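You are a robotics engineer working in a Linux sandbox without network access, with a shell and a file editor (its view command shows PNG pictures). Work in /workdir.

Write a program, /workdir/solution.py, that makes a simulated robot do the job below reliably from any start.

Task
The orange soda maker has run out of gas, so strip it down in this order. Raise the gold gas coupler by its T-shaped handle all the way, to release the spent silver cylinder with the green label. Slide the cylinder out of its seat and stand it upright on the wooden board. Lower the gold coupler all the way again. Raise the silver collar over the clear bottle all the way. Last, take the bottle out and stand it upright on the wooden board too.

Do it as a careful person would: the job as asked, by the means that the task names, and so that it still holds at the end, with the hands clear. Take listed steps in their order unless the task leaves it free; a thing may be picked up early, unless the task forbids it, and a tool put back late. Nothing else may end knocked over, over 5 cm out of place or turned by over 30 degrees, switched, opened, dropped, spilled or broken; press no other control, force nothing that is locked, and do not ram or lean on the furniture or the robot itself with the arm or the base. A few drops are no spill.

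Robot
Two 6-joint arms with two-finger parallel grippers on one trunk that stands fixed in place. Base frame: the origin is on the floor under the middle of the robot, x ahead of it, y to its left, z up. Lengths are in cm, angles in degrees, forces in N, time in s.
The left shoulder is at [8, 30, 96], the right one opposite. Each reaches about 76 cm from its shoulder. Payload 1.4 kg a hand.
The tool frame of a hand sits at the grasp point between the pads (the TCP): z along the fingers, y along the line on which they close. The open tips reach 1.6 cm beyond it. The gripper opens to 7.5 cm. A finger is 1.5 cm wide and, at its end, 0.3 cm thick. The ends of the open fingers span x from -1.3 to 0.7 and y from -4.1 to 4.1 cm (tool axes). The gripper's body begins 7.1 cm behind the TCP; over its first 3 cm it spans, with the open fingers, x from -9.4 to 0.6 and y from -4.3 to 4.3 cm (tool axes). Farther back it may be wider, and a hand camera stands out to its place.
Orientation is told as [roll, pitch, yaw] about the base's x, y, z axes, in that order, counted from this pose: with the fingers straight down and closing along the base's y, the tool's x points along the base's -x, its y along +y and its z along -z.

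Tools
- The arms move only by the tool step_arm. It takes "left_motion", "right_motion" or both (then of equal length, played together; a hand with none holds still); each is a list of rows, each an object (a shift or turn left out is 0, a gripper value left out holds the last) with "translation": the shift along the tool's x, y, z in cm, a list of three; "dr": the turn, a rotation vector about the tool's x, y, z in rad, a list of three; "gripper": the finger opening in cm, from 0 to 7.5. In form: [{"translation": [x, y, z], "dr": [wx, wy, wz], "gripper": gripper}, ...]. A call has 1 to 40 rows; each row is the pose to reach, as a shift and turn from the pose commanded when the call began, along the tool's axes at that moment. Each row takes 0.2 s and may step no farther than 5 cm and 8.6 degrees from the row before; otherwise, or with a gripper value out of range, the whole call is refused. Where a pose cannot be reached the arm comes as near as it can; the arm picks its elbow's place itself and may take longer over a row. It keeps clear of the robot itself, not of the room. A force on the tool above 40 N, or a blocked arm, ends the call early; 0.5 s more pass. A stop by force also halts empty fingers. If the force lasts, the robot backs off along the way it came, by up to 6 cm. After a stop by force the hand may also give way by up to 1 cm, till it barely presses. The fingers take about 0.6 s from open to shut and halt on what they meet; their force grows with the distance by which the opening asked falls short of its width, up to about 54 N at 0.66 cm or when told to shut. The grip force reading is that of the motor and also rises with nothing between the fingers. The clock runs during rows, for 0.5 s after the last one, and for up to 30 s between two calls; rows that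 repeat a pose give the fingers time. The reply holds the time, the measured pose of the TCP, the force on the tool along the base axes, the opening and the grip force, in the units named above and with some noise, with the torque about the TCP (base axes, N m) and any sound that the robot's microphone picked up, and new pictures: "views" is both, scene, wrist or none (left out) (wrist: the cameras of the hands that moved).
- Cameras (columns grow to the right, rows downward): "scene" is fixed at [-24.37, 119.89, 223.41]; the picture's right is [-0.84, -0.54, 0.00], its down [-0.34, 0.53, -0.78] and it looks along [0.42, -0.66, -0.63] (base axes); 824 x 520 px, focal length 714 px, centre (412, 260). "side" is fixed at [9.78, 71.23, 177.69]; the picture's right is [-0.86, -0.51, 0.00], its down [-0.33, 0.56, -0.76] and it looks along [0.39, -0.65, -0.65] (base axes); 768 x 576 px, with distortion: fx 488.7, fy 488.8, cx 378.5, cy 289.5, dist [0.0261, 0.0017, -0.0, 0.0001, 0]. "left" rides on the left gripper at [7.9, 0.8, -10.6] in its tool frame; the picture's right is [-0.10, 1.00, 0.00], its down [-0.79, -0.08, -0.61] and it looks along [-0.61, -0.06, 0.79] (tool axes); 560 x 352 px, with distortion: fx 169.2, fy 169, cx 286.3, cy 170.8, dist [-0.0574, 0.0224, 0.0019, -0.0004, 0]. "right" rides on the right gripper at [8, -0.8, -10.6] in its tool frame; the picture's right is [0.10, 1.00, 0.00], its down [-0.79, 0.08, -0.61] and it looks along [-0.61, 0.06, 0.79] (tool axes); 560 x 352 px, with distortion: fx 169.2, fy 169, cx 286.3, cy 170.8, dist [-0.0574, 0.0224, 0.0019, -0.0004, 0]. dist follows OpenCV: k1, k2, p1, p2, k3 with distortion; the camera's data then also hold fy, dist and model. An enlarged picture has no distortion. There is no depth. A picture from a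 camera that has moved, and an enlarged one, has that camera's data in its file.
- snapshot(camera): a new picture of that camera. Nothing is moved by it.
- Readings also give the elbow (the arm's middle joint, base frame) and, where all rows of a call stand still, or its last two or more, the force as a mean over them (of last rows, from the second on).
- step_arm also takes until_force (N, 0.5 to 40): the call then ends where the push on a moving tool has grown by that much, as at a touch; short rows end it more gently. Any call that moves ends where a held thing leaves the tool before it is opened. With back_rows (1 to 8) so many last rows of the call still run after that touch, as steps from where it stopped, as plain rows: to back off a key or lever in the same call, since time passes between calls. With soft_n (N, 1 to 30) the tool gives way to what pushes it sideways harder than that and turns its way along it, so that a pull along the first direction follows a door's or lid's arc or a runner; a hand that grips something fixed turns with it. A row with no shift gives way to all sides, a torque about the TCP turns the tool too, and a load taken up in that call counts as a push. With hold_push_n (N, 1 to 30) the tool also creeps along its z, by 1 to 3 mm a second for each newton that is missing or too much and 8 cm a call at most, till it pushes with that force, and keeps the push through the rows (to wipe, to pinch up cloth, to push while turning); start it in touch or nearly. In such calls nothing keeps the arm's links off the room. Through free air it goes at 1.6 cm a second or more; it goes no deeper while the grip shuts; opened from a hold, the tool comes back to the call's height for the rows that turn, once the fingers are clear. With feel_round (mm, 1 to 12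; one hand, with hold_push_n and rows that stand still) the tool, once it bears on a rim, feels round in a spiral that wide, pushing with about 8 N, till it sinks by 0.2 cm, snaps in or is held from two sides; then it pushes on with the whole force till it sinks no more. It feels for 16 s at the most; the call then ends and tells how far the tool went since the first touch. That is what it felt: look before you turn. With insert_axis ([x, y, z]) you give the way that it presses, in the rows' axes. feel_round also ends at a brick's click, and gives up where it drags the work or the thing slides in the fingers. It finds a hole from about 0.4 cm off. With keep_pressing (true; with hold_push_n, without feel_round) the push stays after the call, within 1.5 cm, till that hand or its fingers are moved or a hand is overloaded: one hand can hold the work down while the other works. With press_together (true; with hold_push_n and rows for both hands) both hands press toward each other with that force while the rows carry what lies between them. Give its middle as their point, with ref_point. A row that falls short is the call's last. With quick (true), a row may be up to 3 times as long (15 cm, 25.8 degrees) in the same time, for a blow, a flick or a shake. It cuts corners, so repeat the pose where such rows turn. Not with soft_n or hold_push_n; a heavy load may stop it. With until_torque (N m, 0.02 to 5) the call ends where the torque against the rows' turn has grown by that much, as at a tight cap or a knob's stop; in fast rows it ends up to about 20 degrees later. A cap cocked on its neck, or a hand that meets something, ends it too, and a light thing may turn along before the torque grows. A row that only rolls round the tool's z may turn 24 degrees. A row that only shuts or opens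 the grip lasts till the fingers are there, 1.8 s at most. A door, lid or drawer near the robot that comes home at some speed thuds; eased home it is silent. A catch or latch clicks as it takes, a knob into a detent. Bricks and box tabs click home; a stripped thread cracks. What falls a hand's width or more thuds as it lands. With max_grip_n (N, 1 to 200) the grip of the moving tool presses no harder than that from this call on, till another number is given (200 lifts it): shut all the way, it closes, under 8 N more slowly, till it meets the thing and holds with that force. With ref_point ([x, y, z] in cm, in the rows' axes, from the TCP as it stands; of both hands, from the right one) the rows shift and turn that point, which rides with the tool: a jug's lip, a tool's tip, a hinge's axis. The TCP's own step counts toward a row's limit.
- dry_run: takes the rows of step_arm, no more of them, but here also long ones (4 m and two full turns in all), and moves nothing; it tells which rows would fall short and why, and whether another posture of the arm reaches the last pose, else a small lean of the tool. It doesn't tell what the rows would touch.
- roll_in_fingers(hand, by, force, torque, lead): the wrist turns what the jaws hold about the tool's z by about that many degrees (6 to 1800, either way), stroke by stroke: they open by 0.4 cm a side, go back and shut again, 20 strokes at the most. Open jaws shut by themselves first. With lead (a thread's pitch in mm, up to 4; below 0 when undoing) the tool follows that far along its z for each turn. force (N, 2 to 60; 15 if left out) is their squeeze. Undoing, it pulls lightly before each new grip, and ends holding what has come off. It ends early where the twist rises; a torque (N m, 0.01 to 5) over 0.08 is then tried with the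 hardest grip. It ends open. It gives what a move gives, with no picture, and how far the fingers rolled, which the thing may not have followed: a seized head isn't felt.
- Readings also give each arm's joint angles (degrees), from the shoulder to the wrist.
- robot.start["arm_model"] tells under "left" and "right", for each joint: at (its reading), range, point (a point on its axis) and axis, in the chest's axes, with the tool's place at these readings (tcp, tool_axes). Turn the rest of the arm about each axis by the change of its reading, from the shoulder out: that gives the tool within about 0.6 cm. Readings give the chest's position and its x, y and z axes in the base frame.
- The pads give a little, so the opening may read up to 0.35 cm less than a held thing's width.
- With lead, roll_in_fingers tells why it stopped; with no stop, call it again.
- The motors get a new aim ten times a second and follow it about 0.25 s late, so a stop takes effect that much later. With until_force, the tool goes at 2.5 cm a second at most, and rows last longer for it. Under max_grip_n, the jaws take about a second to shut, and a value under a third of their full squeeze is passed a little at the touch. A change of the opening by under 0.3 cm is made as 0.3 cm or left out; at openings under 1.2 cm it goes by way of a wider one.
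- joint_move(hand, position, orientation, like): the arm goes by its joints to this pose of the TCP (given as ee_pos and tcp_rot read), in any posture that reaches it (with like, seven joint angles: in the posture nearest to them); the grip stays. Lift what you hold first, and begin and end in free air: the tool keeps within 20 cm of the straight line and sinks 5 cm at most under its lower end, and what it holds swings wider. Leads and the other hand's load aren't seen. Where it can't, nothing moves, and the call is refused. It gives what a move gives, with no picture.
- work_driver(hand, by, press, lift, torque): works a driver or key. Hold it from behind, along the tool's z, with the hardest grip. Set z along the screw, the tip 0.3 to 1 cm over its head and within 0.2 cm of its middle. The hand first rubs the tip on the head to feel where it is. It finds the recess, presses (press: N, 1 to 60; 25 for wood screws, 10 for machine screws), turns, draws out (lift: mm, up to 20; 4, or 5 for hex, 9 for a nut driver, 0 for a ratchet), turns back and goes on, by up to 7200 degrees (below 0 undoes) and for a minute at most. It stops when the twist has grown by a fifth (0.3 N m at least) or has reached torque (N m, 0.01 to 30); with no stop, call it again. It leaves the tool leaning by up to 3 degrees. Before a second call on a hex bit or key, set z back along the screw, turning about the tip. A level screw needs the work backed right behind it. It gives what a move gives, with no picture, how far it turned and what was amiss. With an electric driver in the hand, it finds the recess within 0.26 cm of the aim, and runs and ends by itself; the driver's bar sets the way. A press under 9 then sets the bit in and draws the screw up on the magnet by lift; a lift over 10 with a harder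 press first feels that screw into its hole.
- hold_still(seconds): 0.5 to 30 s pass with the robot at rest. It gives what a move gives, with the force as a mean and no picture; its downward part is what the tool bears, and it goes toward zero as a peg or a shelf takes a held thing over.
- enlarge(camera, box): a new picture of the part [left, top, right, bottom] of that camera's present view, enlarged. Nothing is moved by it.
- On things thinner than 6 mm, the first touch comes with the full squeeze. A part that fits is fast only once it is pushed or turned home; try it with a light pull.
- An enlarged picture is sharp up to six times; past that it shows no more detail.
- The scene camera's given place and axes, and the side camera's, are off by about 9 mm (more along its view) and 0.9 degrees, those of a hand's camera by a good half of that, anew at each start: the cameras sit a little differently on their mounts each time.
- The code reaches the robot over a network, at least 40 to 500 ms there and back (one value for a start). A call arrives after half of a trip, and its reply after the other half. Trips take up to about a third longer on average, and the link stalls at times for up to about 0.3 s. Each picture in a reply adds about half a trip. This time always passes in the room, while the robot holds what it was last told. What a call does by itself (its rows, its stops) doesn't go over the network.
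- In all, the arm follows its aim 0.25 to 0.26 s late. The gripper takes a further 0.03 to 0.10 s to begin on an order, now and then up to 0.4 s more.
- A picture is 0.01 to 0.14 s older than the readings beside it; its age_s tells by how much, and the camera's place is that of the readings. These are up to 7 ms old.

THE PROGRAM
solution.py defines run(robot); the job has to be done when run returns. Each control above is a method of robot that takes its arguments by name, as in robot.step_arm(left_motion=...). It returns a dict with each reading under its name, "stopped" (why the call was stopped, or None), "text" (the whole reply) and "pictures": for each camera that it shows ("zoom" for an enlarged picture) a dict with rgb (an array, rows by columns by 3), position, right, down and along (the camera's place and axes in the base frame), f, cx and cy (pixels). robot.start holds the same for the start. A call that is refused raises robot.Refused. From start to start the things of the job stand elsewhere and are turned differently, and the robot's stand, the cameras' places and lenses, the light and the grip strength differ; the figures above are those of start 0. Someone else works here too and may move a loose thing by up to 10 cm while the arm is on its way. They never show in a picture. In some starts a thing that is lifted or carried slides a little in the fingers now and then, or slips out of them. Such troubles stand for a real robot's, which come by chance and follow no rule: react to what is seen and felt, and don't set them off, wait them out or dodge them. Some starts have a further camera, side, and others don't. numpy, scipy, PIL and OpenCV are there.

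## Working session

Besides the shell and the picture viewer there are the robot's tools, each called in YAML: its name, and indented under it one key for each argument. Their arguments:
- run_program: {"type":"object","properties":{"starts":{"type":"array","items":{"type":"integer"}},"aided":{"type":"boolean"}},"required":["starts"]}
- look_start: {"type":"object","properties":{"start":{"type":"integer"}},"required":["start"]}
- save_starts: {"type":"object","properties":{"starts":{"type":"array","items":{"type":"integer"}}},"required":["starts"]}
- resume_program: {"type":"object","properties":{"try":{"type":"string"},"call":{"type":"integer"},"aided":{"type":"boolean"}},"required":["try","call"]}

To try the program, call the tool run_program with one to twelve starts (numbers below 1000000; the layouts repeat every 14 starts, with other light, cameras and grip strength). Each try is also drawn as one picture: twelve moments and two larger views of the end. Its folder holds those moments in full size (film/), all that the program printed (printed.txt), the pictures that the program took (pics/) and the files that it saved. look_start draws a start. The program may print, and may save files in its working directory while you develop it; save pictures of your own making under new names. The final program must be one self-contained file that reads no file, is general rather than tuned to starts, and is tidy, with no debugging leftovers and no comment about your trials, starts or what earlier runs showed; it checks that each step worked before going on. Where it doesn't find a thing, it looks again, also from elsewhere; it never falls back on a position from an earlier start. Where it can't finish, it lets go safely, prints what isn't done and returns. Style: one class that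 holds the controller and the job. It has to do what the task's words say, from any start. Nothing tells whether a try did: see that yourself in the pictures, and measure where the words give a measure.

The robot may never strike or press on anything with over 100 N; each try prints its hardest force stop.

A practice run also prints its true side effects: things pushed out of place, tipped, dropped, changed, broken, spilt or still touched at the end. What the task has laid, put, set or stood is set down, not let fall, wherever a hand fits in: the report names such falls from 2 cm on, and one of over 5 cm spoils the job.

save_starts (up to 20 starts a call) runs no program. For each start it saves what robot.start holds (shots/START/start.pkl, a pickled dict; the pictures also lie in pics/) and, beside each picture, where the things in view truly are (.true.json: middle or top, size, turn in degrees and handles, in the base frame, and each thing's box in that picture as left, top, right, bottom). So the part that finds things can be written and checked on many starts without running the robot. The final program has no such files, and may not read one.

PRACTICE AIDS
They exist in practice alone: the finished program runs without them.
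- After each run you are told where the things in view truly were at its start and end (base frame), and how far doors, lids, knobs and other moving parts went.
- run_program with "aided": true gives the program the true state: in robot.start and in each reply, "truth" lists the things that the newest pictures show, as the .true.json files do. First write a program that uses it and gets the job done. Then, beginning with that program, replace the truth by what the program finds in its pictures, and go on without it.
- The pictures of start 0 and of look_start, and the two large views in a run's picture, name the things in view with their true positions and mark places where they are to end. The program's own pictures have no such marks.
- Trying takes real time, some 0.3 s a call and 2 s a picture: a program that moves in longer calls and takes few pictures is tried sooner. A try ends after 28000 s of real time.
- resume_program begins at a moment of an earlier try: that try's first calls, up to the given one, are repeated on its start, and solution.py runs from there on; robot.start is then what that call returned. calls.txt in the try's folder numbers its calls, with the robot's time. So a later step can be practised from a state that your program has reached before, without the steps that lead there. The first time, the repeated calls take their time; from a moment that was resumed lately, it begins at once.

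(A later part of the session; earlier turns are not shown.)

```bash
cd /workdir && ls && wc -l src/*.py solution.py && cat src/1_head.py
```

```text
__pycache__
a.png
b.png
base.py
c.png
crop.py
errs.pkl
fitfing.py
fitgeo.py
geo.pkl
geo.py
good_022.py
job.py
job_009.py
kin.py
layouts.pkl
lg.sh
m0.png
m1.png
m2.png
m3.png
mk.sh
mont.py
o1
o2
o3
o4
off.py
ov.py
pics
runs
shots
solution.py
src
start0
t1.py
t10.py
t11.py
t12.py
t13.py
t14.py
t15.py
t16.py
t17.py
t18.py
t19.py
t2.py
t20.py
t21.py
t22.py
t23.py
t3.py
t4.py
t5.py
t6.py
t7.py
t8.py
t9.py
tab.py
   468 src/1_head.py
   677 src/2_ctl.py
   159 src/2_ctl_old.py
   457 src/2_ctl_v2.py
   465 src/2_ctl_v3.py
    93 src/dev.py
  1238 solution.py
  3557 total
"""Strip down the soda maker: gas coupler up, cylinder onto the board, coupler down,
collar up, bottle onto the board.

Things are found by fitting the outlines of solid models to the pictures. The job is
planned in the machine's frame: the origin lies on the worktop under the machine's middle,
x points away from the robot, y towards the bottle's side and z up. Lengths are in cm.
"""
import re
from contextlib import suppress
from functools import partial

import cv2
import numpy as np
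from scipy.linalg import expm
from scipy.spatial import ConvexHull
from scipy.spatial.transform import Rotation

X, Y, Z = np.eye(3)

# The things of the job, in the machine's frame.
PLATE_SIZE = np.array([14.0, 25.0, 1.6])
PLATE_TOP = PLATE_SIZE[2]
SEAT = {"cylinder": np.array([0.0, -8.5, PLATE_TOP]), "bottle": np.array([0.0, 6.2, PLATE_TOP])}
CUP_DEPTH = 4.0
CYLINDER_HEIGHT = 27.2
BOARD_SIZE = np.array([36.0, 25.0, 2.2])
TRAVEL = {"coupler": 5.2, "collar": 4.5}
USUAL_WORKTOP = 91.0
WIDTH = {"coupler": 1.15, "collar": 1.15, "column": 5.25, "cylinder": 5.8, "bottle": 4.05}
FOOT_RADIUS = {"cylinder": 2.9, "bottle": 3.9}
GRASP_HEIGHT = {"cylinder": 14.4, "bottle": 21.2}
# Where a hand stops to look on its way in: the distance left, and how far it dips for that.
STOPS = {"coupler": ((10, 0), (5, 0)), "collar": ((10, 0), (5, 0)), "column": ((12, 20), (5, 0)),
         "cylinder": ((14, 20), (7, 0)), "bottle": ((13, 0), (6.5, 0))}
OPENING = {"coupler": (3.6, 3.0), "collar": (3.6, 3.0), "column": (7.2, 7.2),  # going in, going out
           "cylinder": (7.5, 7.5), "bottle": (6.0, 7.5)}
SQUEEZE = {"bottle": 25}
USUAL_WEIGHT = {"cylinder": 13.6, "bottle": 2.1}  # N, as the arm's sag shows it
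OUTSIDE = np.array([-8.0, -17.5, 3.0])  # where the cylinder is clear of the machine
WAYSIDE = np.array([-10.9, 7.0, 0.0])  # where the right hand leaves it for the left one
BOARD_PLACE = {"cylinder": np.array([8.0, 41.0, 2.2]), "bottle": np.array([-7.0, 25.0, 2.2])}
WORK_AREA = np.array([[x, y, 0] for x in (-26, 24) for y in (-24, 60)]
                     + [[x, y, 38] for x in (-14, 10) for y in (-20, 45)])

# Outline of one open finger as the hand's camera sees it, in the tool's frame.
FINGER_OUTLINE = np.array([[-3.65, 3.75, -3.0], [-2.35, 3.75, -1.0], [-0.61, 3.75, 1.29],
                           [0.5, 3.75, 1.23], [0.55, 3.95, 1.23], [0.6, 4.13, 0.0],
                           [0.6, 4.41, -1.5], [0.6, 5.05, -3.0]])
OPEN = 7.5
JOINT_ERROR = np.array([0.7, 1.5, 0.0, 1.8, 1.8, 1.3, 3.5])  # degrees by which a reading may be off
JOINT_STIFFNESS = 100 * np.array([80, 80, np.inf, 80, 40, 10, 10])  # N cm per radian
MOST_FORCE = 36.0
FAIR_FIT, GOOD_FIT = 0.25, 0.45
LIKELY, SURE = 0.55, 0.66


class Setback(Exception):
    """A step did not go as planned and has to be begun anew."""


# ---------------------------------------------------------------- geometry

def frame(position=(0, 0, 0), rotation=None):
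    pose = np.eye(4)
    pose[:3, 3] = position
    if rotation is not None:
        pose[:3, :3] = rotation
    return pose


def apply(pose, points):
    return np.asarray(points, float) @ pose[:3, :3].T + pose[:3, 3]


def turn(axis, degrees):
    return Rotation.from_rotvec(np.radians(degrees) * np.asarray(axis, float)).as_matrix()


def rotvec(rotation):
    return Rotation.from_matrix(rotation).as_rotvec()


def difference(start, end):
    """The shift and the turn that lead from one pose to another."""
    return np.r_[end[:3, 3] - start[:3, 3], rotvec(end[:3, :3] @ start[:3, :3].T)]


def nudged(pose, change):
    return frame(pose[:3, 3] + change[:3], Rotation.from_rotvec(change[3:]).as_matrix() @ pose[:3, :3])


def row(step):
    return {"translation": step[:3, 3].tolist(), "dr": rotvec(step[:3, :3]).tolist()}


def hand_axes(yaw, dip=0.0, roll=0.0):
    """Tool axes with the fingers along yaw, dipped by dip; at roll 0 the camera hangs below."""
    return turn(Z, yaw) @ turn(Y, dip) @ turn(X, roll) @ turn(Y, 90)


def heading(yaw, descent=0.0):
    return turn(Z, yaw) @ X - descent * Z


def grid(half, spacing):
    """Level offsets that fill a square."""
    ticks = np.arange(-half, half + spacing / 2, spacing)
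    return np.array([[x, y, 0.0] for x in ticks for y in ticks])


def beyond(pose, size, points):
    """How far points lie outside the footprint of a slab; negative inside it."""
    return (np.abs(apply(np.linalg.inv(pose), points)[..., :2]) - size[:2] / 2).max(axis=-1)


def shifts(spread, axes=(X, Y, Z)):
    """Twists of the shifts that a fit may make, each as long as its likely size."""
    return [np.r_[spread * axis, 0, 0, 0] for axis in axes]


def turns(degrees, pivot, axes=(X, Y, Z)):
    """Twists of the turns about a pivot that a fit may make."""
    return [np.radians(degrees) * np.r_[np.cross(pivot, axis), axis] for axis in axes]


def motion_of(twist):
    matrix = np.zeros((4, 4))
    matrix[:3, :3] = np.cross(np.eye(3), twist[3:])
    matrix[:3, 3] = twist[:3]
    return expm(matrix)


# ---------------------------------------------------------------- solid models

def solid(points, colour=None):
    """A convex solid; one with a colour guides the coarse search of a fit."""
    planes = np.unique(ConvexHull(points).equations.round(4), axis=0)
    return {"points": np.asarray(points, float), "planes": planes, "colour": colour}


def box(low, high, radius, colour=None):
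    low, high = np.array(low, float), np.array(high, float)
    octant = np.sin(np.pi / 8 * np.array([[i, j, 4 - i - j] for i in range(5) for j in range(5 - i)]))
    octant /= np.linalg.norm(octant, axis=1, keepdims=True)
    corner = (high - low) / 2 - radius + radius * octant
    signs = [(a, b, c) for a in (-1, 1) for b in (-1, 1) for c in (-1, 1)]
    return solid(np.vstack([(low + high) / 2 + corner * sign for sign in signs]), colour)


def lathe(profile, colour=None):
    """A round solid about z, from pairs of radius and height."""
    angle = np.linspace(0, 2 * np.pi, 32, endpoint=False)
    ring = np.c_[np.cos(angle), np.sin(angle), 0 * angle]
    return solid(np.vstack([radius * ring + height * Z for radius, height in profile]), colour)


def placed(solids, pose):
    inverse = np.linalg.inv(pose)
    return [dict(s, points=apply(pose, s["points"]), planes=s["planes"] @ inverse) for s in solids]


PLATE = box(PLATE_SIZE * [-0.5, -0.5, 0], PLATE_SIZE * [0.5, 0.5, 1], 0.5)
BODY = [box([-4.5, -4.5, 1.6], [4.5, 0.75, 31.6], 1.1, "orange"),
        box([-5.17, -4.5, 31.55], [5.17, 11.15, 37.0], 1.7, "orange"),
        box([-1.56, -10.1, 36.1], [1.56, -4.6, 37.0], 0.2),
        *placed([lathe([(3.38, 0.0), (3.38, CUP_DEPTH)])], frame(SEAT["cylinder"]))]
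SLIDERS = {"coupler": [box([-7.96, -9.57, 29.25], [-1.4, -7.43, 30.35], 0.4, "black"),
                       *placed([lathe([(1.38, 26.25), (1.38, 28.8)])], frame(SEAT["cylinder"]))],
           "collar": [box([-1.8, 8.8, 24.77], [1.8, 13.5, 25.86], 0.4, "black"),
                      *placed([lathe([(2.5, 22.7), (2.7, 23.0), (2.7, 24.75), (2.5, 25.05)])],
                              frame(SEAT["bottle"]))]}
LOOSE = {"cylinder": [lathe([(2.92, 8.0), (2.92, 15.5)], "green"),
                      lathe([(2.9, 0.0), (2.9, 22.0), (1.24, 25.05)]),
                      lathe([(0.85, 25.05), (0.85, CYLINDER_HEIGHT)])],
         "bottle": [lathe([(3.9, 0.0), (3.9, 14.05), (2.04, 20.5)]),
                    lathe([(2.04, 20.5), (2.04, 22.5)])]}
BOARD = [box(BOARD_SIZE * [-0.5, -0.5, 0], BOARD_SIZE * [0.5, 0.5, 1], 0.6, "wood")]


def gripper_hulls(opening):
    """Corner points of the two fingers and of the gripper's body, in the tool's frame."""
    finger = np.array([[0.7, 0, 1.4], [-0.7, 0, 1.4], [0.7, 0.3, 1.4], [0.7, 2.7, -5.5],
                       [0.7, 0, -6], [-6, 0, -6], [-6, 1.5, -6]]) + opening / 2 * Y
    body = [[x, y, z] for x in (-9.4, -0.5) for y in (-5, 5) for z in (-6, -12)]
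    return [finger, finger * [1, -1, 1], np.array(body, float)]


# ---------------------------------------------------------------- pictures

def ramp(value, low, high):
    return np.clip((value - low) / (high - low), 0, 1)


def make_view(picture):
    """A picture with its camera's pose and with a map for each colour that is looked for."""
    rgb = cv2.GaussianBlur(picture["rgb"].astype(np.float32), (0, 0), 0.7)
    red, green, blue = np.moveaxis(rgb, 2, 0)
    log = np.log(rgb + 15)
    light = log.mean(axis=2)
    usual = np.median(light)
    redness = (red - green) / (red + 10)
    yellowness = np.log((green + 8) / (blue + 8)) - 0.6 * np.log((red + 8) / (green + 8))
    axes = np.column_stack([picture["right"], picture["down"], picture["along"]])
    return {"pose": frame(picture["position"], Rotation.from_matrix(axes).as_matrix()),
            "focal": np.array([picture["f"], picture.get("fy", picture["f"])]),
            "centre": np.array([picture["cx"], picture["cy"]]) - 0.5,
            "dist": picture.get("dist", np.zeros(5)),
            "log": log,
            "clear": np.ones(light.shape, np.float32),
            "orange": ramp(redness, 0.33, 0.55),
            "green": ramp((np.minimum(green, 1.4 * blue) - red) / (green + 10), 0.05, 0.35),
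            "wood": (ramp(yellowness, 0.04, 0.16) * ramp(light - usual, -0.4, 0.0)
                     * ramp(redness, 0.45, 0.35)),
            "black": ramp(light - usual, 0.3, -0.9) * ramp(redness, 0.5, 0.3)}


def in_camera(view, points):
    return (points - view["pose"][:3, 3]) @ view["pose"][:3, :3]


def project(view, points):
    local = in_camera(view, points)
    x, y = np.clip(local[:, :2] / np.maximum(local[:, 2:], 0.1), -3, 3).T
    k1, k2, p1, p2, k3 = view["dist"]
    r2 = x * x + y * y
    gain = 1 + r2 * (k1 + r2 * (k2 + r2 * k3))
    bent = np.c_[x * gain + 2 * p1 * x * y + p2 * (r2 + 2 * x * x),
                 y * gain + 2 * p2 * x * y + p1 * (r2 + 2 * y * y)]
    return bent * view["focal"] + view["centre"]


def read(image, pixels, outside=0.0):
    """An image's values at an array of pixels of two or three dimensions."""
    values = cv2.remap(image, np.array(pixels, np.float32, ndmin=3), None, cv2.INTER_LINEAR,
                       borderMode=cv2.BORDER_CONSTANT, borderValue=outside)
    return values[0] if pixels.ndim == 2 else values


def hidden(points, eye, blocker, margin):
    """Which points lie in or behind a solid, grown by a margin, as seen from the eye."""
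    normals, offsets = blocker["planes"][:, :3], blocker["planes"][:, 3]
    slope = (points - eye) @ normals.T
    crossing = (margin - offsets - normals @ eye) / np.where(np.abs(slope) < 1e-9, 1e-9, slope)
    enter = np.where(slope < 0, crossing, -np.inf).max(axis=1)
    leave = np.where(slope > 0, crossing, np.inf).min(axis=1)
    return (enter < leave) & (enter < 1) & (leave > 0)


def outline(view, solids, blockers=(), spacing=0.5):
    """The visible points of the solids' outlines, their directions and their colours."""
    eye = view["pose"][:3, 3]
    points, tangents, colours = [np.zeros((0, 3))], [np.zeros((0, 3))], []
    for part in solids:
        local = in_camera(view, part["points"])
        ahead = local[:, 2] > 1
        if ahead.sum() < 8:
            continue
        corners = part["points"][ahead][ConvexHull(local[ahead, :2] / local[ahead, 2:]).vertices]
        sides = np.roll(corners, -1, axis=0) - corners
        lengths = np.linalg.norm(sides, axis=1)
        ends = np.cumsum(lengths)
        along = np.arange(spacing / 2, ends[-1], spacing)
        side = np.searchsorted(ends, along)
        tangent = sides[side] / lengths[side, None]
        point = corners[side] + tangent * (along - ends[side] + lengths[side])[:, None]
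        seen = read(view["clear"], project(view, point)) > 0.99
        for other in [*solids, *blockers]:
            if other is not part and seen.any():
                margin = -0.1 if part["colour"] == "green" else 0.1
                seen[seen] = ~hidden(point[seen], eye, other, margin)
        points.append(point[seen])
        tangents.append(tangent[seen])
        colours += [part["colour"]] * int(seen.sum())
    return np.vstack(points), np.vstack(tangents), np.array(colours, object)


def linearise(view, points, tangents, twists):
    """Pixels, outward normals, pixels per cm and the pixels' change under each twist."""
    pixels = project(view, points)
    along = project(view, points + 0.01 * tangents) - pixels
    normals = along[:, ::-1] * [1, -1] / np.maximum(np.linalg.norm(along, axis=1, keepdims=True), 1e-9)
    scale = view["focal"][0] / in_camera(view, points)[:, 2]
    change = [(project(view, points + 1e-3 * (t[:3] + np.cross(t[3:], points))) - pixels) / 1e-3
              for t in twists]
    return pixels, normals, scale, np.array(change)


def search_colours(view, outline_, twists, amounts, spread, band):
    """The step in the twists that best puts each colour inside its outline and not outside."""
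    points, tangents, colours = outline_
    pixels, normals, scale, change = linearise(view, points, tangents, twists)
    reach = np.maximum(band * scale, 1.5)
    maps = {}
    for colour in set(colours) - {None}:
        blurred = cv2.GaussianBlur(view[colour], (0, 0), 0.6 * float(np.median(reach)))
        maps[colour] = np.where(view["clear"] > 0, blurred, np.nan).astype(np.float32)
    random = np.random.default_rng(0)
    mean, cover = np.zeros(len(twists)), spread ** 2 * np.eye(len(twists))
    for _ in range(8):
        steps = random.multivariate_normal(mean, cover, 400)
        score = -0.002 * len(points) * ((amounts + steps) ** 2).sum(axis=1) / np.sqrt(len(twists))
        for colour, image in maps.items():
            own = colours == colour
            moved = pixels[own] + np.tensordot(steps, change[:, own], 1)
            out = normals[own] * reach[own, None]
            score += np.nansum(read(image, moved - out, np.nan) - read(image, moved + out, np.nan), axis=1)
        best = steps[np.argsort(score)[-40:]]
        mean, cover = best.mean(axis=0), 0.15 * cover + np.atleast_2d(np.cov(best.T))
    return mean


def nearest_edges(view, pixels, normals, window, darker_inside=False):
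    """For each pixel: how far along its normal the strongest edge lies, and whether there is one."""
    ticks = np.linspace(-1, 1, 25)
    line = pixels[:, None] + (window[:, None] * ticks)[..., None] * normals[:, None]
    step = read(view["log"], line + normals[:, None]) - read(view["log"], line - normals[:, None])
    strength = step.mean(axis=2) * np.sqrt(3) if darker_inside else np.linalg.norm(step, axis=2)
    peak = np.argmax(strength * (1 - 0.3 * ticks ** 2), axis=1)
    inner = np.clip(peak, 1, len(ticks) - 2)
    before, top, after = (strength[np.arange(len(peak)), inner + k] for k in (-1, 0, 1))
    fine = np.clip(0.5 * (before - after) / np.minimum(before - 2 * top + after, -1e-6), -0.5, 0.5)
    return window * (ticks[inner] + fine * (ticks[1] - ticks[0])), (peak == inner) & (top > 0.1)


def fit(view, trace, twists, bands=(1.2, 0.5), windows=(0.6, 0.45, 0.3, 0.3, 0.25), darker_inside=False):
    """Move a model by the given twists until its outline lies on the picture's edges.

    trace(view) gives the model's outline. Returns the model's motion and the share of the
    outline that then has an edge right on it.
    """
    twists = np.array(twists)
    amounts, share = np.zeros(len(twists)), 0.0
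    for stage, size in enumerate([*bands, *windows]):
        moved = dict(view, pose=motion_of(-amounts @ twists) @ view["pose"])
        points, tangents, colours = trace(moved)
        if len(points) < 12:
            return np.eye(4), 0.0
        if stage < len(bands):
            amounts += search_colours(moved, (points, tangents, colours), twists, amounts,
                                      1.3 if stage == 0 else 0.5, size)
            continue
        pixels, normals, scale, change = linearise(moved, points, tangents, twists)
        window = np.maximum(size * scale, 2.0 + 2 * size)
        offset, found = nearest_edges(moved, pixels, normals, window, darker_inside)
        slopes = (change * normals).sum(axis=2).T
        step = np.zeros(len(twists))
        for _ in range(4):
            misfit = (offset - slopes @ step) / (0.4 * window)
            weight = found / (1 + misfit ** 2) ** 2 / (0.8 ** 2 + (0.1 * scale) ** 2)
            step = np.linalg.solve(slopes.T @ (slopes * weight[:, None]) + np.eye(len(twists)),
                                   slopes.T @ (weight * offset) - amounts)
        amounts += step
        share = np.mean(found & (np.abs(offset - slopes @ step) < np.maximum(0.12 * scale, 0.8)))
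    return motion_of(amounts @ twists), share


def fit_solids(view, solids, twists, blockers=(), **stages):
    return fit(view, lambda moved: outline(moved, solids, blockers), twists, **stages)


def best_fit(view, solids, twists, blockers=()):
    """The best of the fits that begin with a wide, a narrow and no search for the colours."""
    return max((fit_solids(view, solids, twists, blockers, bands=bands) for bands in ((), (0.5,), (1.2, 0.5))),
               key=lambda result: result[1])


def edge_maps(view):
    """For each of twelve directions, a map of where the picture changes just along it."""
    if "edges" not in view:
        across, down = (cv2.Sobel(view["log"], cv2.CV_32F, *order) / 4 for order in ((1, 0), (0, 1)))
        steps = [np.linalg.norm(float(np.cos(angle)) * across + float(np.sin(angle)) * down, axis=2)
                 for angle in np.radians(np.arange(0, 180, 15))]
        view["edges"] = np.array([cv2.dilate(ramp(steps[k] - 3 * steps[k - 6], 0.02, 0.08), np.ones((3, 3)))
                                  for k in range(12)])
    return view["edges"]


def evidence(view, solids, blockers, offsets):
    """How well the picture shows the solids' outline at some offsets from their place, and how much of it."""
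    points, tangents, colours = outline(view, solids, blockers)
    if len(points) < 12:
        return np.zeros(len(offsets)), 0.0
    normals = linearise(view, points, tangents, [])[1]
    direction = np.round(np.degrees(np.arctan2(normals[:, 1], normals[:, 0])) / 15).astype(int) % 12
    pixels = project(view, (offsets[:, None] + points).reshape(-1, 3)).reshape(len(offsets), -1, 2)
    columns, rows = np.moveaxis(np.clip(pixels + 0.5, 0, np.array(view["clear"].shape[::-1]) - 1).astype(int), 2, 0)
    score = edge_maps(view)[direction, rows, columns]
    inside, outside = (pixels + side * 2.5 * normals for side in (-1, 1))
    score -= (colours == "green") * 0.6 * (1 - read(view["green"], inside))
    score -= (colours == "black") * 0.6 * (read(view["log"], inside) > read(view["log"], outside)).mean(axis=2)
    whole = sum(np.ptp(part["points"], axis=0).sum() for part in solids)
    return (score * read(view["clear"], pixels)).mean(axis=1), min(1.0, 0.5 * len(points) / whole)


def finger_outline(_view):
    """Points along the outlines of both open fingers, in the tool's frame."""
    sides = np.diff(FINGER_OUTLINE, axis=0)
    points = np.vstack([FINGER_OUTLINE[:-1] + share * sides for share in np.arange(0.1, 1, 0.2)])
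    tangents = np.tile(sides / np.linalg.norm(sides, axis=1, keepdims=True), (5, 1))
    return (np.vstack([points, points * [1, -1, 1]]), np.vstack([tangents, tangents * [-1, 1, -1]]),
            np.array(["black"] * 2 * len(points), object))


def mask_gripper(view, mount, opening):
    """Mark the part of a hand camera's picture that its own gripper covers."""
    own = dict(view, pose=mount)
    for corners in gripper_hulls(opening):
        hull = cv2.convexHull(project(own, corners).round().astype(np.int32))
        cv2.fillConvexPoly(view["clear"], hull, 0.0)
    view["clear"] = cv2.erode(view["clear"], np.ones((7, 7)), borderValue=0.0)


def search_machine(view):
    """The machine's likeliest pose in the base frame, and how well it fits the picture."""
    spots = np.array([[x, y, USUAL_WORKTOP] for x in np.arange(30, 95, 2.0) for y in np.arange(-55, 55, 2.0)])
    inside = np.array([[x, -2, z] for x in (-3, 3) for z in range(6, 32, 4)]
                      + [[x, y, 35] for x in (-3, 0, 3) for y in range(-3, 11, 3)])
    score = sum(read(view["orange"], project(view, spots + point)) for point in inside)
    results = []
    for _ in range(3):
        spot = spots[np.argmax(score)]
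        score[np.linalg.norm(spots - spot, axis=1) < 10] = 0
        twists = shifts(3, (X, Y)) + shifts(1.5, [Z]) + turns(10, spot, [Z]) + turns(0.6, spot)
        motion, share = fit_solids(view, placed(BODY[:2], frame(spot)), twists,
                                   placed(LOOSE["bottle"], frame(spot + SEAT["bottle"]))
                                   + placed(LOOSE["cylinder"], frame(spot + SEAT["cylinder"])),
                                   bands=(2.0, 1.0, 0.5))
        pose = motion @ frame(spot)
        results.append((share * np.mean(read(view["orange"], project(view, apply(pose, inside)))), pose))
    quality, pose = max(results, key=lambda result: result[0])
    return pose, quality


def search_board(view, blockers):
    """The board's likeliest pose in the machine's frame, and how well it fits the picture."""
    spots = (grid(60, 1.0) + [0, 25, BOARD_SIZE[2]]).reshape(121, 121, 3)
    wood = read(view["wood"], project(view, spots.reshape(-1, 3))).reshape(121, 121)
    cover, pose = -np.inf, None
    for yaw in range(0, 180, 6):
        outside = beyond(frame(rotation=turn(Z, yaw)), BOARD_SIZE, grid(26, 1.0)).reshape(53, 53)
        kernel = (outside < 0) - 1.3 * ((outside > 0) & (outside < 4))
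        score = cv2.filter2D(wood, -1, kernel, borderType=cv2.BORDER_CONSTANT) / np.prod(BOARD_SIZE[:2])
        if score.max() > cover:
            cover, pose = score.max(), frame(spots.reshape(-1, 3)[score.argmax()] * [1, 1, 0], turn(Z, yaw))
    motion, share = fit_solids(view, placed(BOARD, pose), shifts(2, (X, Y)) + turns(5, pose[:3, 3], [Z]),
                               blockers)
    return motion @ pose, min(1.5 * cover, share)


def search_standing(views, name, near, ground, blockers):
    """The likeliest foot of an upright thing around a place, and how well the views show it there."""
    feet = ground(near + grid(14.85, 0.3)).reshape(100, 100, 3)
    shown, in_view = np.zeros((100, 100)), np.full((100, 100), 0.2)
    for view in views:
        score, part = np.zeros((2, 100, 100))
        for tile in [np.s_[i:i + 20, j:j + 20] for i in range(0, 100, 20) for j in range(0, 100, 20)]:
            middle = feet[tile][10, 10]
            scores, part[tile] = evidence(view, placed(LOOSE[name], frame(middle)), blockers,
                                          feet[tile].reshape(-1, 3) - middle)
            score[tile] = scores.reshape(20, 20)
        shown += part * (score + cv2.dilate(score, np.ones((3, 3)))) / 2
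        in_view += part
    quality = shown / in_view
    for blocker in blockers:
        distance = ((feet + 12 * Z) @ blocker["planes"][:, :3].T + blocker["planes"][:, 3]).max(axis=2)
        quality[distance < FOOT_RADIUS[name] - 0.5] = 0
    best = np.argmax(quality - 0.005 * np.linalg.norm(feet - near, axis=2))
    return feet.reshape(-1, 3)[best], quality.ravel()[best]
```

```bash
cd /workdir && sed -n 1,420p src/2_ctl.py
```

```text
# ---------------------------------------------------------------- the controller and the job

class SodaMakerJob:
    SIDE = {"left": 1, "right": -1}
    # For each slider: the hand that works it, its grasp on the lowered handle, and its way there.
    HANDLE = {"coupler": ("right", frame([-4.4, -8.5, 29.8], hand_axes(55, 0, -90)), heading(55)),
              "collar": ("left", frame([0.0, 12.9, 25.3], hand_axes(-68, 0, 90)), heading(-35))}
    COLUMN_GRASP = frame([-3.2, -1.75, 12.5], hand_axes(0))
    NO_ERROR = np.zeros(10)  # of the seven joints' readings, and of the machine's place
    MOST_ROUNDS = 16

    def __init__(self, robot):
        self.robot = robot
        self.reading = dict(robot.start)
        self.aim = {hand: self.read_pose(hand) for hand in self.SIDE}
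        self.error = dict.fromkeys(self.SIDE, self.NO_ERROR)
        self.bearings = dict(self.error)
        self.mount = {hand: self.calibrate(hand) for hand in self.SIDE}
        self.parked = set()
        self.way_out = {}
        self.sight = {}
        self.machine = None
        self.board = None
        self.raised = dict.fromkeys(TRAVEL, 0.0)
        self.effort = dict.fromkeys(TRAVEL, 6.0)
        self.standing = dict(SEAT)
        self.unseen = set()
        self.held = {}
        self.weight = dict(USUAL_WEIGHT)

    # ------------------------------------------------------------ where the hands are

    def read_pose(self, hand):
        angles = Rotation.from_euler("xyz", self.reading[hand + "_tcp_rot"], degrees=True)
        return frame(self.reading[hand + "_ee_pos"], angles.as_matrix() @ np.diag([-1, 1, -1]))

    def joint_twists(self, hand, angles):
        """Each joint's twist per degree, and the arm's whole motion from its model's posture."""
        model, motion, twists = self.robot.start["arm_model"][hand], np.eye(4), []
        for point, axis, zero, angle in zip(model["point"], model["axis"], model["at"], angles):
            point = apply(motion, np.add(point, self.reading["chest position"]))
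            twists.append(turns(1, point, [motion[:3, :3] @ axis])[0])
            motion = motion_of((angle - zero) * twists[-1]) @ motion
        return np.array(twists), motion

    def posture(self, hand, pose):
        """The joint angles for a pose in the base frame, and how each joint moves the tool there."""
        angles = np.array(self.reading[hand + "_joint angles"])
        twists, motion = self.joint_twists(hand, angles)
        tool = np.linalg.inv(motion) @ self.read_pose(hand)
        for _ in range(12):
            now = motion @ tool
            jacobian = np.c_[twists[:, :3] + np.cross(twists[:, 3:], now[:3, 3]), twists[:, 3:]]
            change = np.linalg.lstsq(jacobian.T, difference(now, pose), rcond=1e-4)[0]
            if np.abs(change).max() < 0.1:
                break
            angles = angles + change * min(1, 15 / np.abs(change).max())
            twists, motion = self.joint_twists(hand, angles)
        return angles, jacobian

    def bend(self, hand, angles, change):
        """The tool's motion when the joints turn on from some angles."""
        return self.joint_twists(hand, angles + change)[1] @ np.linalg.inv(self.joint_twists(hand, angles)[1])

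    def pose(self, hand):
        """The hand's pose in the machine's frame, freed of the errors that its camera has seen."""
        error = self.error[hand]
        true = self.bend(hand, self.reading[hand + "_joint angles"], error[:7]) @ self.read_pose(hand)
        return np.linalg.inv(self.machine) @ frame(error[7:]) @ true

    def told_pose(self, hand, pose):
        """What the hand's readings will be at a pose in the machine's frame."""
        error = self.error[hand]
        true = frame(-error[7:]) @ self.machine @ pose
        return self.bend(hand, self.posture(hand, true)[0], -error[:7]) @ true

    def correct(self, hand, true_pose):
        """Lay the gap between the hand's believed and true pose to its likeliest causes."""
        sizes = np.r_[JOINT_ERROR, 1.2, 1.2, 1.2]
        effects = sizes[:, None] * np.vstack([self.posture(hand, self.read_pose(hand))[1], shifts(1)])
        for _ in range(3):
            gap = difference(self.machine @ self.pose(hand), self.machine @ true_pose)
            spread = effects.T @ effects + np.diag([0.1, 0.1, 0.1, 0.005, 0.005, 0.005]) ** 2
            self.error[hand] = self.error[hand] + sizes * (effects @ np.linalg.solve(spread, gap))

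    def from_shoulder(self, hand, places):
        """The level offsets of places from the arm's first joint."""
        point = np.add(self.robot.start["arm_model"][hand]["point"][0], self.reading["chest position"])
        return (places - apply(np.linalg.inv(self.machine), point))[..., :2]

    def facing(self, hand, place):
        """The yaw at which the hand points from its shoulder to a place."""
        x, y = self.from_shoulder(hand, place)
        return np.degrees(np.arctan2(y, x))

    def strained(self, hand, pose, force):
        """The aim that keeps the soft arm at a pose in the base frame while it presses with a force."""
        angles, jacobian = self.posture(hand, pose)
        torques = np.degrees(jacobian[:, :3]) @ force
        return self.bend(hand, angles, np.degrees(torques / JOINT_STIFFNESS)) @ pose

    def sag(self, hand):
        """How far the hand sinks for each newton that it bears."""
        pose = self.read_pose(hand)
        return (self.strained(hand, pose, Z) - pose)[2, 3]

    def load(self, hand):
        """The weight that the hand bears, by how far it hangs below its aim."""
        return (self.aim[hand] - self.read_pose(hand))[2, 3] / self.sag(hand)

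    # ------------------------------------------------------------ moving

    def step(self, rows, **options):
        reply = self.robot.step_arm(**{hand + "_motion": rows[hand] for hand in rows}, **options)
        self.reading.update(reply)
        return reply

    def steer(self, routes, pace=3.0, spin=7.0):
        """Lead the aim of one hand, or of both in step, through poses in the base frame."""
        paths = {hand: [self.aim[hand]] for hand in routes}
        for goals in zip(*routes.values()):
            legs = [difference(paths[hand][-1], goal) for hand, goal in zip(routes, goals)]
            count = 1 + int(max(max(np.linalg.norm(leg[:3]) / pace, np.linalg.norm(leg[3:]) / np.radians(spin))
                                for leg in legs))
            for path, leg in zip(paths.values(), legs):
                path += [nudged(path[-1], leg * k / count) for k in range(1, count + 1)]
        for first in range(1, len(next(iter(paths.values()))), 40):
            rows = {hand: [row(np.linalg.inv(self.aim[hand]) @ pose) for pose in path[first:first + 40]]
                    for hand, path in paths.items()}
            reply = self.step(rows)
            short = re.search(r"as far as the arm can: row (\d+)", reply["text"])
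            for hand, path in paths.items():
                done = int(short[1]) - 1 if short else len(rows[hand])
                self.aim[hand] = self.read_pose(hand) if reply["stopped"] else path[first - 1 + done]
            if short or reply["stopped"]:
                raise Setback(reply["stopped"] or "a pose was out of reach")

    def travel(self, hand, *poses, **speeds):
        """Move through poses in the machine's frame, making up for the hand's present lag."""
        self.unpark(hand)
        lag = difference(self.read_pose(hand), self.aim[hand])
        self.steer({hand: [nudged(self.told_pose(hand, pose), lag) for pose in poses]}, **speeds)

    def reach(self, hand, goal, slack=np.inf, **speeds):
        """Travel, then take up what friction and load still leave between the hand and its goal."""
        for _ in range(4):
            self.travel(hand, goal, **speeds)
            miss = difference(self.pose(hand), goal)
            distance = np.linalg.norm(miss[:3])
            if distance > slack:
                raise Setback(f"something holds the {hand} hand back")
            if distance < 0.2 and np.linalg.norm(miss[3:]) < np.radians(1.2):
                break
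            slack, speeds = min(slack, max(1.0, distance)), {"pace": 1.0}

    def hop(self, hand, *stages):
        """Move through stages of (pose, upward force, rows) in a single call.

        Under a heavy load the soft arm hangs too far below its aim to rest in the air,
        so such a move has to lead from one support to the next without a break.
        """
        pose, force, aims = self.pose(hand), self.load(hand), []
        for goal, final_force, count in stages:
            for share in np.arange(1, count + 1) / count:
                between = self.told_pose(hand, nudged(pose, share * difference(pose, goal)))
                aims.append(self.strained(hand, between, (force + share * (final_force - force)) * Z))
            pose, force = goal, final_force
        self.steer({hand: aims}, pace=4.9, spin=8.4)

    def relax(self, *hands):
        self.steer({hand: [self.read_pose(hand)] for hand in hands}, pace=1.5)

    def set_fingers(self, hand, opening, force=200):
        if abs(self.reading[hand + "_grip_width"] - opening) > 0.1:
            self.step({hand: [{"gripper": opening}]}, max_grip_n=force)
        return self.reading[hand + "_grip_width"]

    def let_go(self, hand):
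        """Open the fingers and draw back the way they came in."""
        opening, back = self.way_out[hand]
        self.set_fingers(hand, opening)
        self.held.pop(hand, None)
        self.travel(hand, self.pose(hand) @ frame(back), pace=1.5)
        del self.way_out[hand]

    def ready_pose(self, hand):
        """A pose clear of the worktop, from which the hand's camera overlooks the job."""
        return frame([30, 35 * self.SIDE[hand], 114], hand_axes(-20 * self.SIDE[hand], 38))

    def park_pose(self, hand):
        """A pose to the side, where the arm hides nothing from the fixed cameras."""
        return frame([13, 64 * self.SIDE[hand], 102], hand_axes(78 * self.SIDE[hand], 60))

    def park(self, *hands):
        routes = {hand: [self.ready_pose(hand), self.park_pose(hand)] for hand in hands if hand not in self.parked}
        if routes:
            self.steer(routes)
        for hand in routes:
            self.parked.add(hand)
            self.error[hand] = self.bearings[hand]

    def unpark(self, hand):
        if hand in self.parked:
            self.parked.remove(hand)
            self.steer({hand: [self.ready_pose(hand)]}, pace=4.0, spin=8.0)

    # ------------------------------------------------------------ what is known of the scene

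    def seated(self, name):
        return name in self.standing and np.linalg.norm(self.standing[name] - SEAT[name]) < 1.5

    def position(self, name):
        """How far a slider, a loose thing or the column is from where its model has it."""
        return self.standing.get(name, self.raised.get(name, 0.0) * Z)

    def scene(self, without=None):
        """The solids that may hide something; the clear bottle hides nothing."""
        solids = list(BODY)
        for name, model in {**SLIDERS, "cylinder": LOOSE["cylinder"]}.items():
            if name != without and name in {**self.raised, **self.standing}:
                solids += placed(model, frame(self.position(name)))
        return solids

    def fit_machine(self, view, twists):
        """Fit the machine, with those of its parts whose place is sure, to a view."""
        solids, blockers = [PLATE, *BODY], []
        for name, height in self.raised.items():
            if height in (0, TRAVEL[name]):
                solids += placed(SLIDERS[name], frame(height * Z))
        if self.seated("cylinder"):
            solids += placed(LOOSE["cylinder"], frame(SEAT["cylinder"]))
        elif "cylinder" in self.standing:
            blockers = placed(LOOSE["cylinder"], frame(self.standing["cylinder"]))
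        return best_fit(view, solids, twists, blockers)

    def ground(self, points):
        """Points brought to the level of what lies below them: board, machine's plate or worktop."""
        points = np.array(points, float)
        points[..., 2] = np.maximum(PLATE_TOP * (beyond(np.eye(4), PLATE_SIZE, points) < 0),
                                    BOARD_SIZE[2] * (beyond(self.board, BOARD_SIZE, points) < 0))
        return points

    def on_board(self, name, foot):
        return beyond(self.board, BOARD_SIZE, foot) < -FOOT_RADIUS[name]

    def board_places(self):
        """Places well within the board that the left hand reaches."""
        xs, ys = (np.linspace(6.5 - half, half - 6.5, 25) for half in BOARD_SIZE[:2] / 2)
        places = apply(self.board, [[x, y, BOARD_SIZE[2]] for x in xs for y in ys])
        radius = np.linalg.norm(self.from_shoulder("left", places), axis=1)
        return places[radius < max(63, radius.min() + 1)]

    def place_for(self, name):
        """The place on the board for a thing: near the one wished for, and clear of the other thing."""
        places = self.board_places()
        cost = np.linalg.norm(places - BOARD_PLACE[name], axis=1)
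        for other, foot in self.standing.items():
            if other != name:
                cost += 5 * np.maximum(15 - np.linalg.norm(places - foot, axis=1), 0)
        return places[cost.argmin()]

    # ------------------------------------------------------------ seeing with the hands

    def calibrate(self, hand):
        """Where the hand's camera truly sits on the tool, from the sight of the open fingers."""
        view = make_view(self.robot.start["pictures"][hand])
        view["pose"] = np.linalg.inv(self.read_pose(hand)) @ view["pose"]
        twists = shifts(0.5) + turns(0.25, view["pose"][:3, 3])
        motion, _ = fit(view, finger_outline, twists, bands=(0.3, 0.15),
                        windows=(0.25, 0.2, 0.1, 0.1), darker_inside=True)
        return np.linalg.inv(motion) @ view["pose"]

    def hand_view(self, hand, pose=None):
        view = make_view(self.step({hand: [{}]}, views="wrist")["pictures"][hand])
        view["pose"] = (self.pose(hand) if pose is None else pose) @ self.mount[hand]
        mask_gripper(view, self.mount[hand], self.reading[hand + "_grip_width"])
        return view

    def locate(self, hand, doubt):
        """Correct the hand's pose by its camera's view of the machine."""
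        view, pose = self.hand_view(hand), self.pose(hand)
        motion, share = self.fit_machine(view, shifts(0.8 * doubt) + turns(1.8 * doubt, pose[:3, 3]))
        if share < GOOD_FIT:
            raise Setback(f"the {hand} hand's camera does not see the machine where it was")
        self.correct(hand, np.linalg.inv(motion) @ pose)
        return dict(view, pose=np.linalg.inv(motion) @ view["pose"])

    def overview(self, hand):
        """Take the hand's bearings from a place where its camera sees the whole machine."""
        side = self.SIDE[hand]
        self.travel(hand, frame([-21, 17 * side - 2, 20], hand_axes(-28 * side, 25)))
        self.set_fingers(hand, OPEN)
        self.bearings[hand] = self.NO_ERROR
        view = self.locate(hand, 2.0)
        self.bearings[hand] = self.error[hand]
        return view

    def find_slider(self, view, name):
        """How far a view shows a slider to be raised."""
        others = self.scene(name)
        guess = max(np.linspace(0, TRAVEL[name], 25), key=lambda height: evidence(
            view, placed(SLIDERS[name], frame(height * Z)), others, grid(0.15, 0.15))[0].mean())
        motion, _ = fit_solids(view, placed(SLIDERS[name], frame(guess * Z)),
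                               shifts(0.3, [Z]) + shifts(0.15, (X, Y)), others, bands=())
        return guess + motion[2, 3]

    def find_cylinder(self, hand, doubt):
        """See from close by where the cylinder stands, and by it how high and how level the hand is."""
        view, pose, foot = self.hand_view(hand), self.pose(hand), self.standing["cylinder"]
        others, offsets = self.scene("cylinder"), grid(3 * doubt, 0.25)
        scores, _ = evidence(view, placed(LOOSE["cylinder"], frame(foot)), others, offsets)
        foot = foot + offsets[np.argmax(scores - 0.02 * np.linalg.norm(offsets, axis=1))]
        twists = shifts(0.8, (X, Y)) + shifts(0.6 * doubt, [Z]) + turns(2 * doubt, pose[:3, 3], (X, Y))
        motion, share = best_fit(view, placed(LOOSE["cylinder"], frame(foot)), twists, others)
        if share < GOOD_FIT:
            raise Setback("the cylinder does not stand where it was")
        true = np.linalg.inv(motion) @ pose
        shift = (pose - true)[:3, 3] * [1, 1, 0]
        self.correct(hand, frame(shift) @ true)
        self.standing["cylinder"] = foot + shift

    def look_at(self, hand, name, doubt):
        """See just how the hand lies to what it is about to grasp."""
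        if name == "cylinder" and not self.seated(name):
            self.find_cylinder(hand, doubt)
            return
        view = self.locate(hand, doubt)
        if name == "bottle":
            foot, across = self.standing[name], self.pose(hand)[:3, 1] * [1, 1, 0]
            motion, share = fit_solids(view, placed(LOOSE[name], frame(foot)), shifts(0.5, [across]),
                                       self.scene(), bands=())
            if share < FAIR_FIT:
                raise Setback("the bottle does not stand where it was")
            self.standing[name] = apply(motion, foot)
        elif name in self.raised and self.raised[name] not in (0, TRAVEL[name]):
            self.raised[name] = self.find_slider(view, name)

    def find_held(self, hand):
        """See how the held thing sits in the fingers."""
        name, seat = self.held[hand]
        view, pose = self.hand_view(hand), self.pose(hand)
        down, closing, ahead = pose[:3, :3].T
        twists = (shifts(0.8, [down]) + shifts(0.3, [ahead]) + shifts(0.15, [closing])
                  + turns(4, pose[:3, 3], [closing]) + turns(1.5, pose[:3, 3], [ahead]))
        motion, share = best_fit(view, placed(LOOSE[name], pose @ seat), twists)
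        if share > GOOD_FIT:
            change = difference(pose, motion @ pose)
            change[3:] *= max(0, 1 - np.radians(4) / np.linalg.norm(change[3:]))
            self.held[hand] = (name, np.linalg.inv(pose) @ nudged(pose, change) @ seat)

    # ------------------------------------------------------------ surveying the worktop

    def move_frame(self, machine):
        """Take a new pose for the machine; what stands apart from it stays where it is."""
        machine = frame(machine[:3, 3], turn(Z, np.degrees(rotvec(machine[:3, :3])[2])))
        for name, foot in self.standing.items():
            if not self.seated(name):
                self.standing[name] = apply(np.linalg.inv(machine) @ self.machine, foot)
        self.machine = machine

    def find_machine(self):
        """Search the whole worktop for the machine: with the fixed cameras, else with the hands'."""
        found = {camera: search_machine(make_view(self.robot.snapshot(camera=camera)["pictures"][camera]))
                 for camera in ("scene", "side") if camera in self.robot.start["pictures"]}
        ranked = sorted(found, key=lambda camera: -found[camera][1])
        self.sight = {camera: np.linalg.inv(found[camera][0]) for camera in ranked if found[camera][1] > FAIR_FIT}
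        if not self.sight:
            for hand in self.SIDE:
                self.unpark(hand)
                found[hand] = search_machine(self.hand_view(hand, self.read_pose(hand)))
            self.park(*self.SIDE)
        pose, quality = max(found.values(), key=lambda result: result[1])
        if quality < FAIR_FIT:
            raise Setback("the soda maker is not to be seen")
        self.move_frame(pose)

    def fixed_view(self, camera):
        """A fixed camera's enlarged view of the machine and the board."""
        whole = make_view(self.robot.start["pictures"][camera])
        corners = project(dict(whole, pose=self.sight[camera] @ whole["pose"]), WORK_AREA)
        bounds = np.clip([corners.min(axis=0), corners.max(axis=0)], 0, whole["clear"].shape[::-1])
        view = make_view(self.robot.enlarge(camera=camera, box=bounds.astype(int).ravel().tolist())["pictures"]["zoom"])
        return dict(view, pose=self.sight[camera] @ view["pose"])

    def follow_machine(self):
        """The views of the fixed cameras that still see the machine, each set right by it."""
        views = []
        for camera in self.sight:
            view = self.fixed_view(camera)
            motion, share = self.fit_machine(view, shifts(1.0, (X, Y)) + turns(3, np.zeros(3), [Z]))
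            if share > GOOD_FIT:
                self.sight[camera] = np.linalg.inv(motion) @ self.sight[camera]
                if not views:
                    self.move_frame(np.linalg.inv(self.sight[camera]))
                views.append(dict(view, pose=np.linalg.inv(motion) @ view["pose"]))
        return views

    def lookouts(self):
        """Sets of views of the worktop: the fixed cameras' first, then the hands' from elsewhere."""
        views = self.follow_machine()
        if not views:
            self.find_machine()
            views = self.follow_machine()
        yield views
        for hand in self.SIDE:
            with suppress(Setback):
                self.unpark(hand)
                self.set_fingers(hand, OPEN)
                yield [self.locate(hand, 2.0)]
            with suppress(Setback):
                yield [self.overview(hand)]
            self.park(hand)

    def find_board(self, views, least=GOOD_FIT):
        """Take the board's pose from the view that shows it best, and tell how well that does."""
        for pose, quality in [search_board(view, self.scene()) for view in views]:
            if quality > least:
                self.board, least = pose, quality
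```

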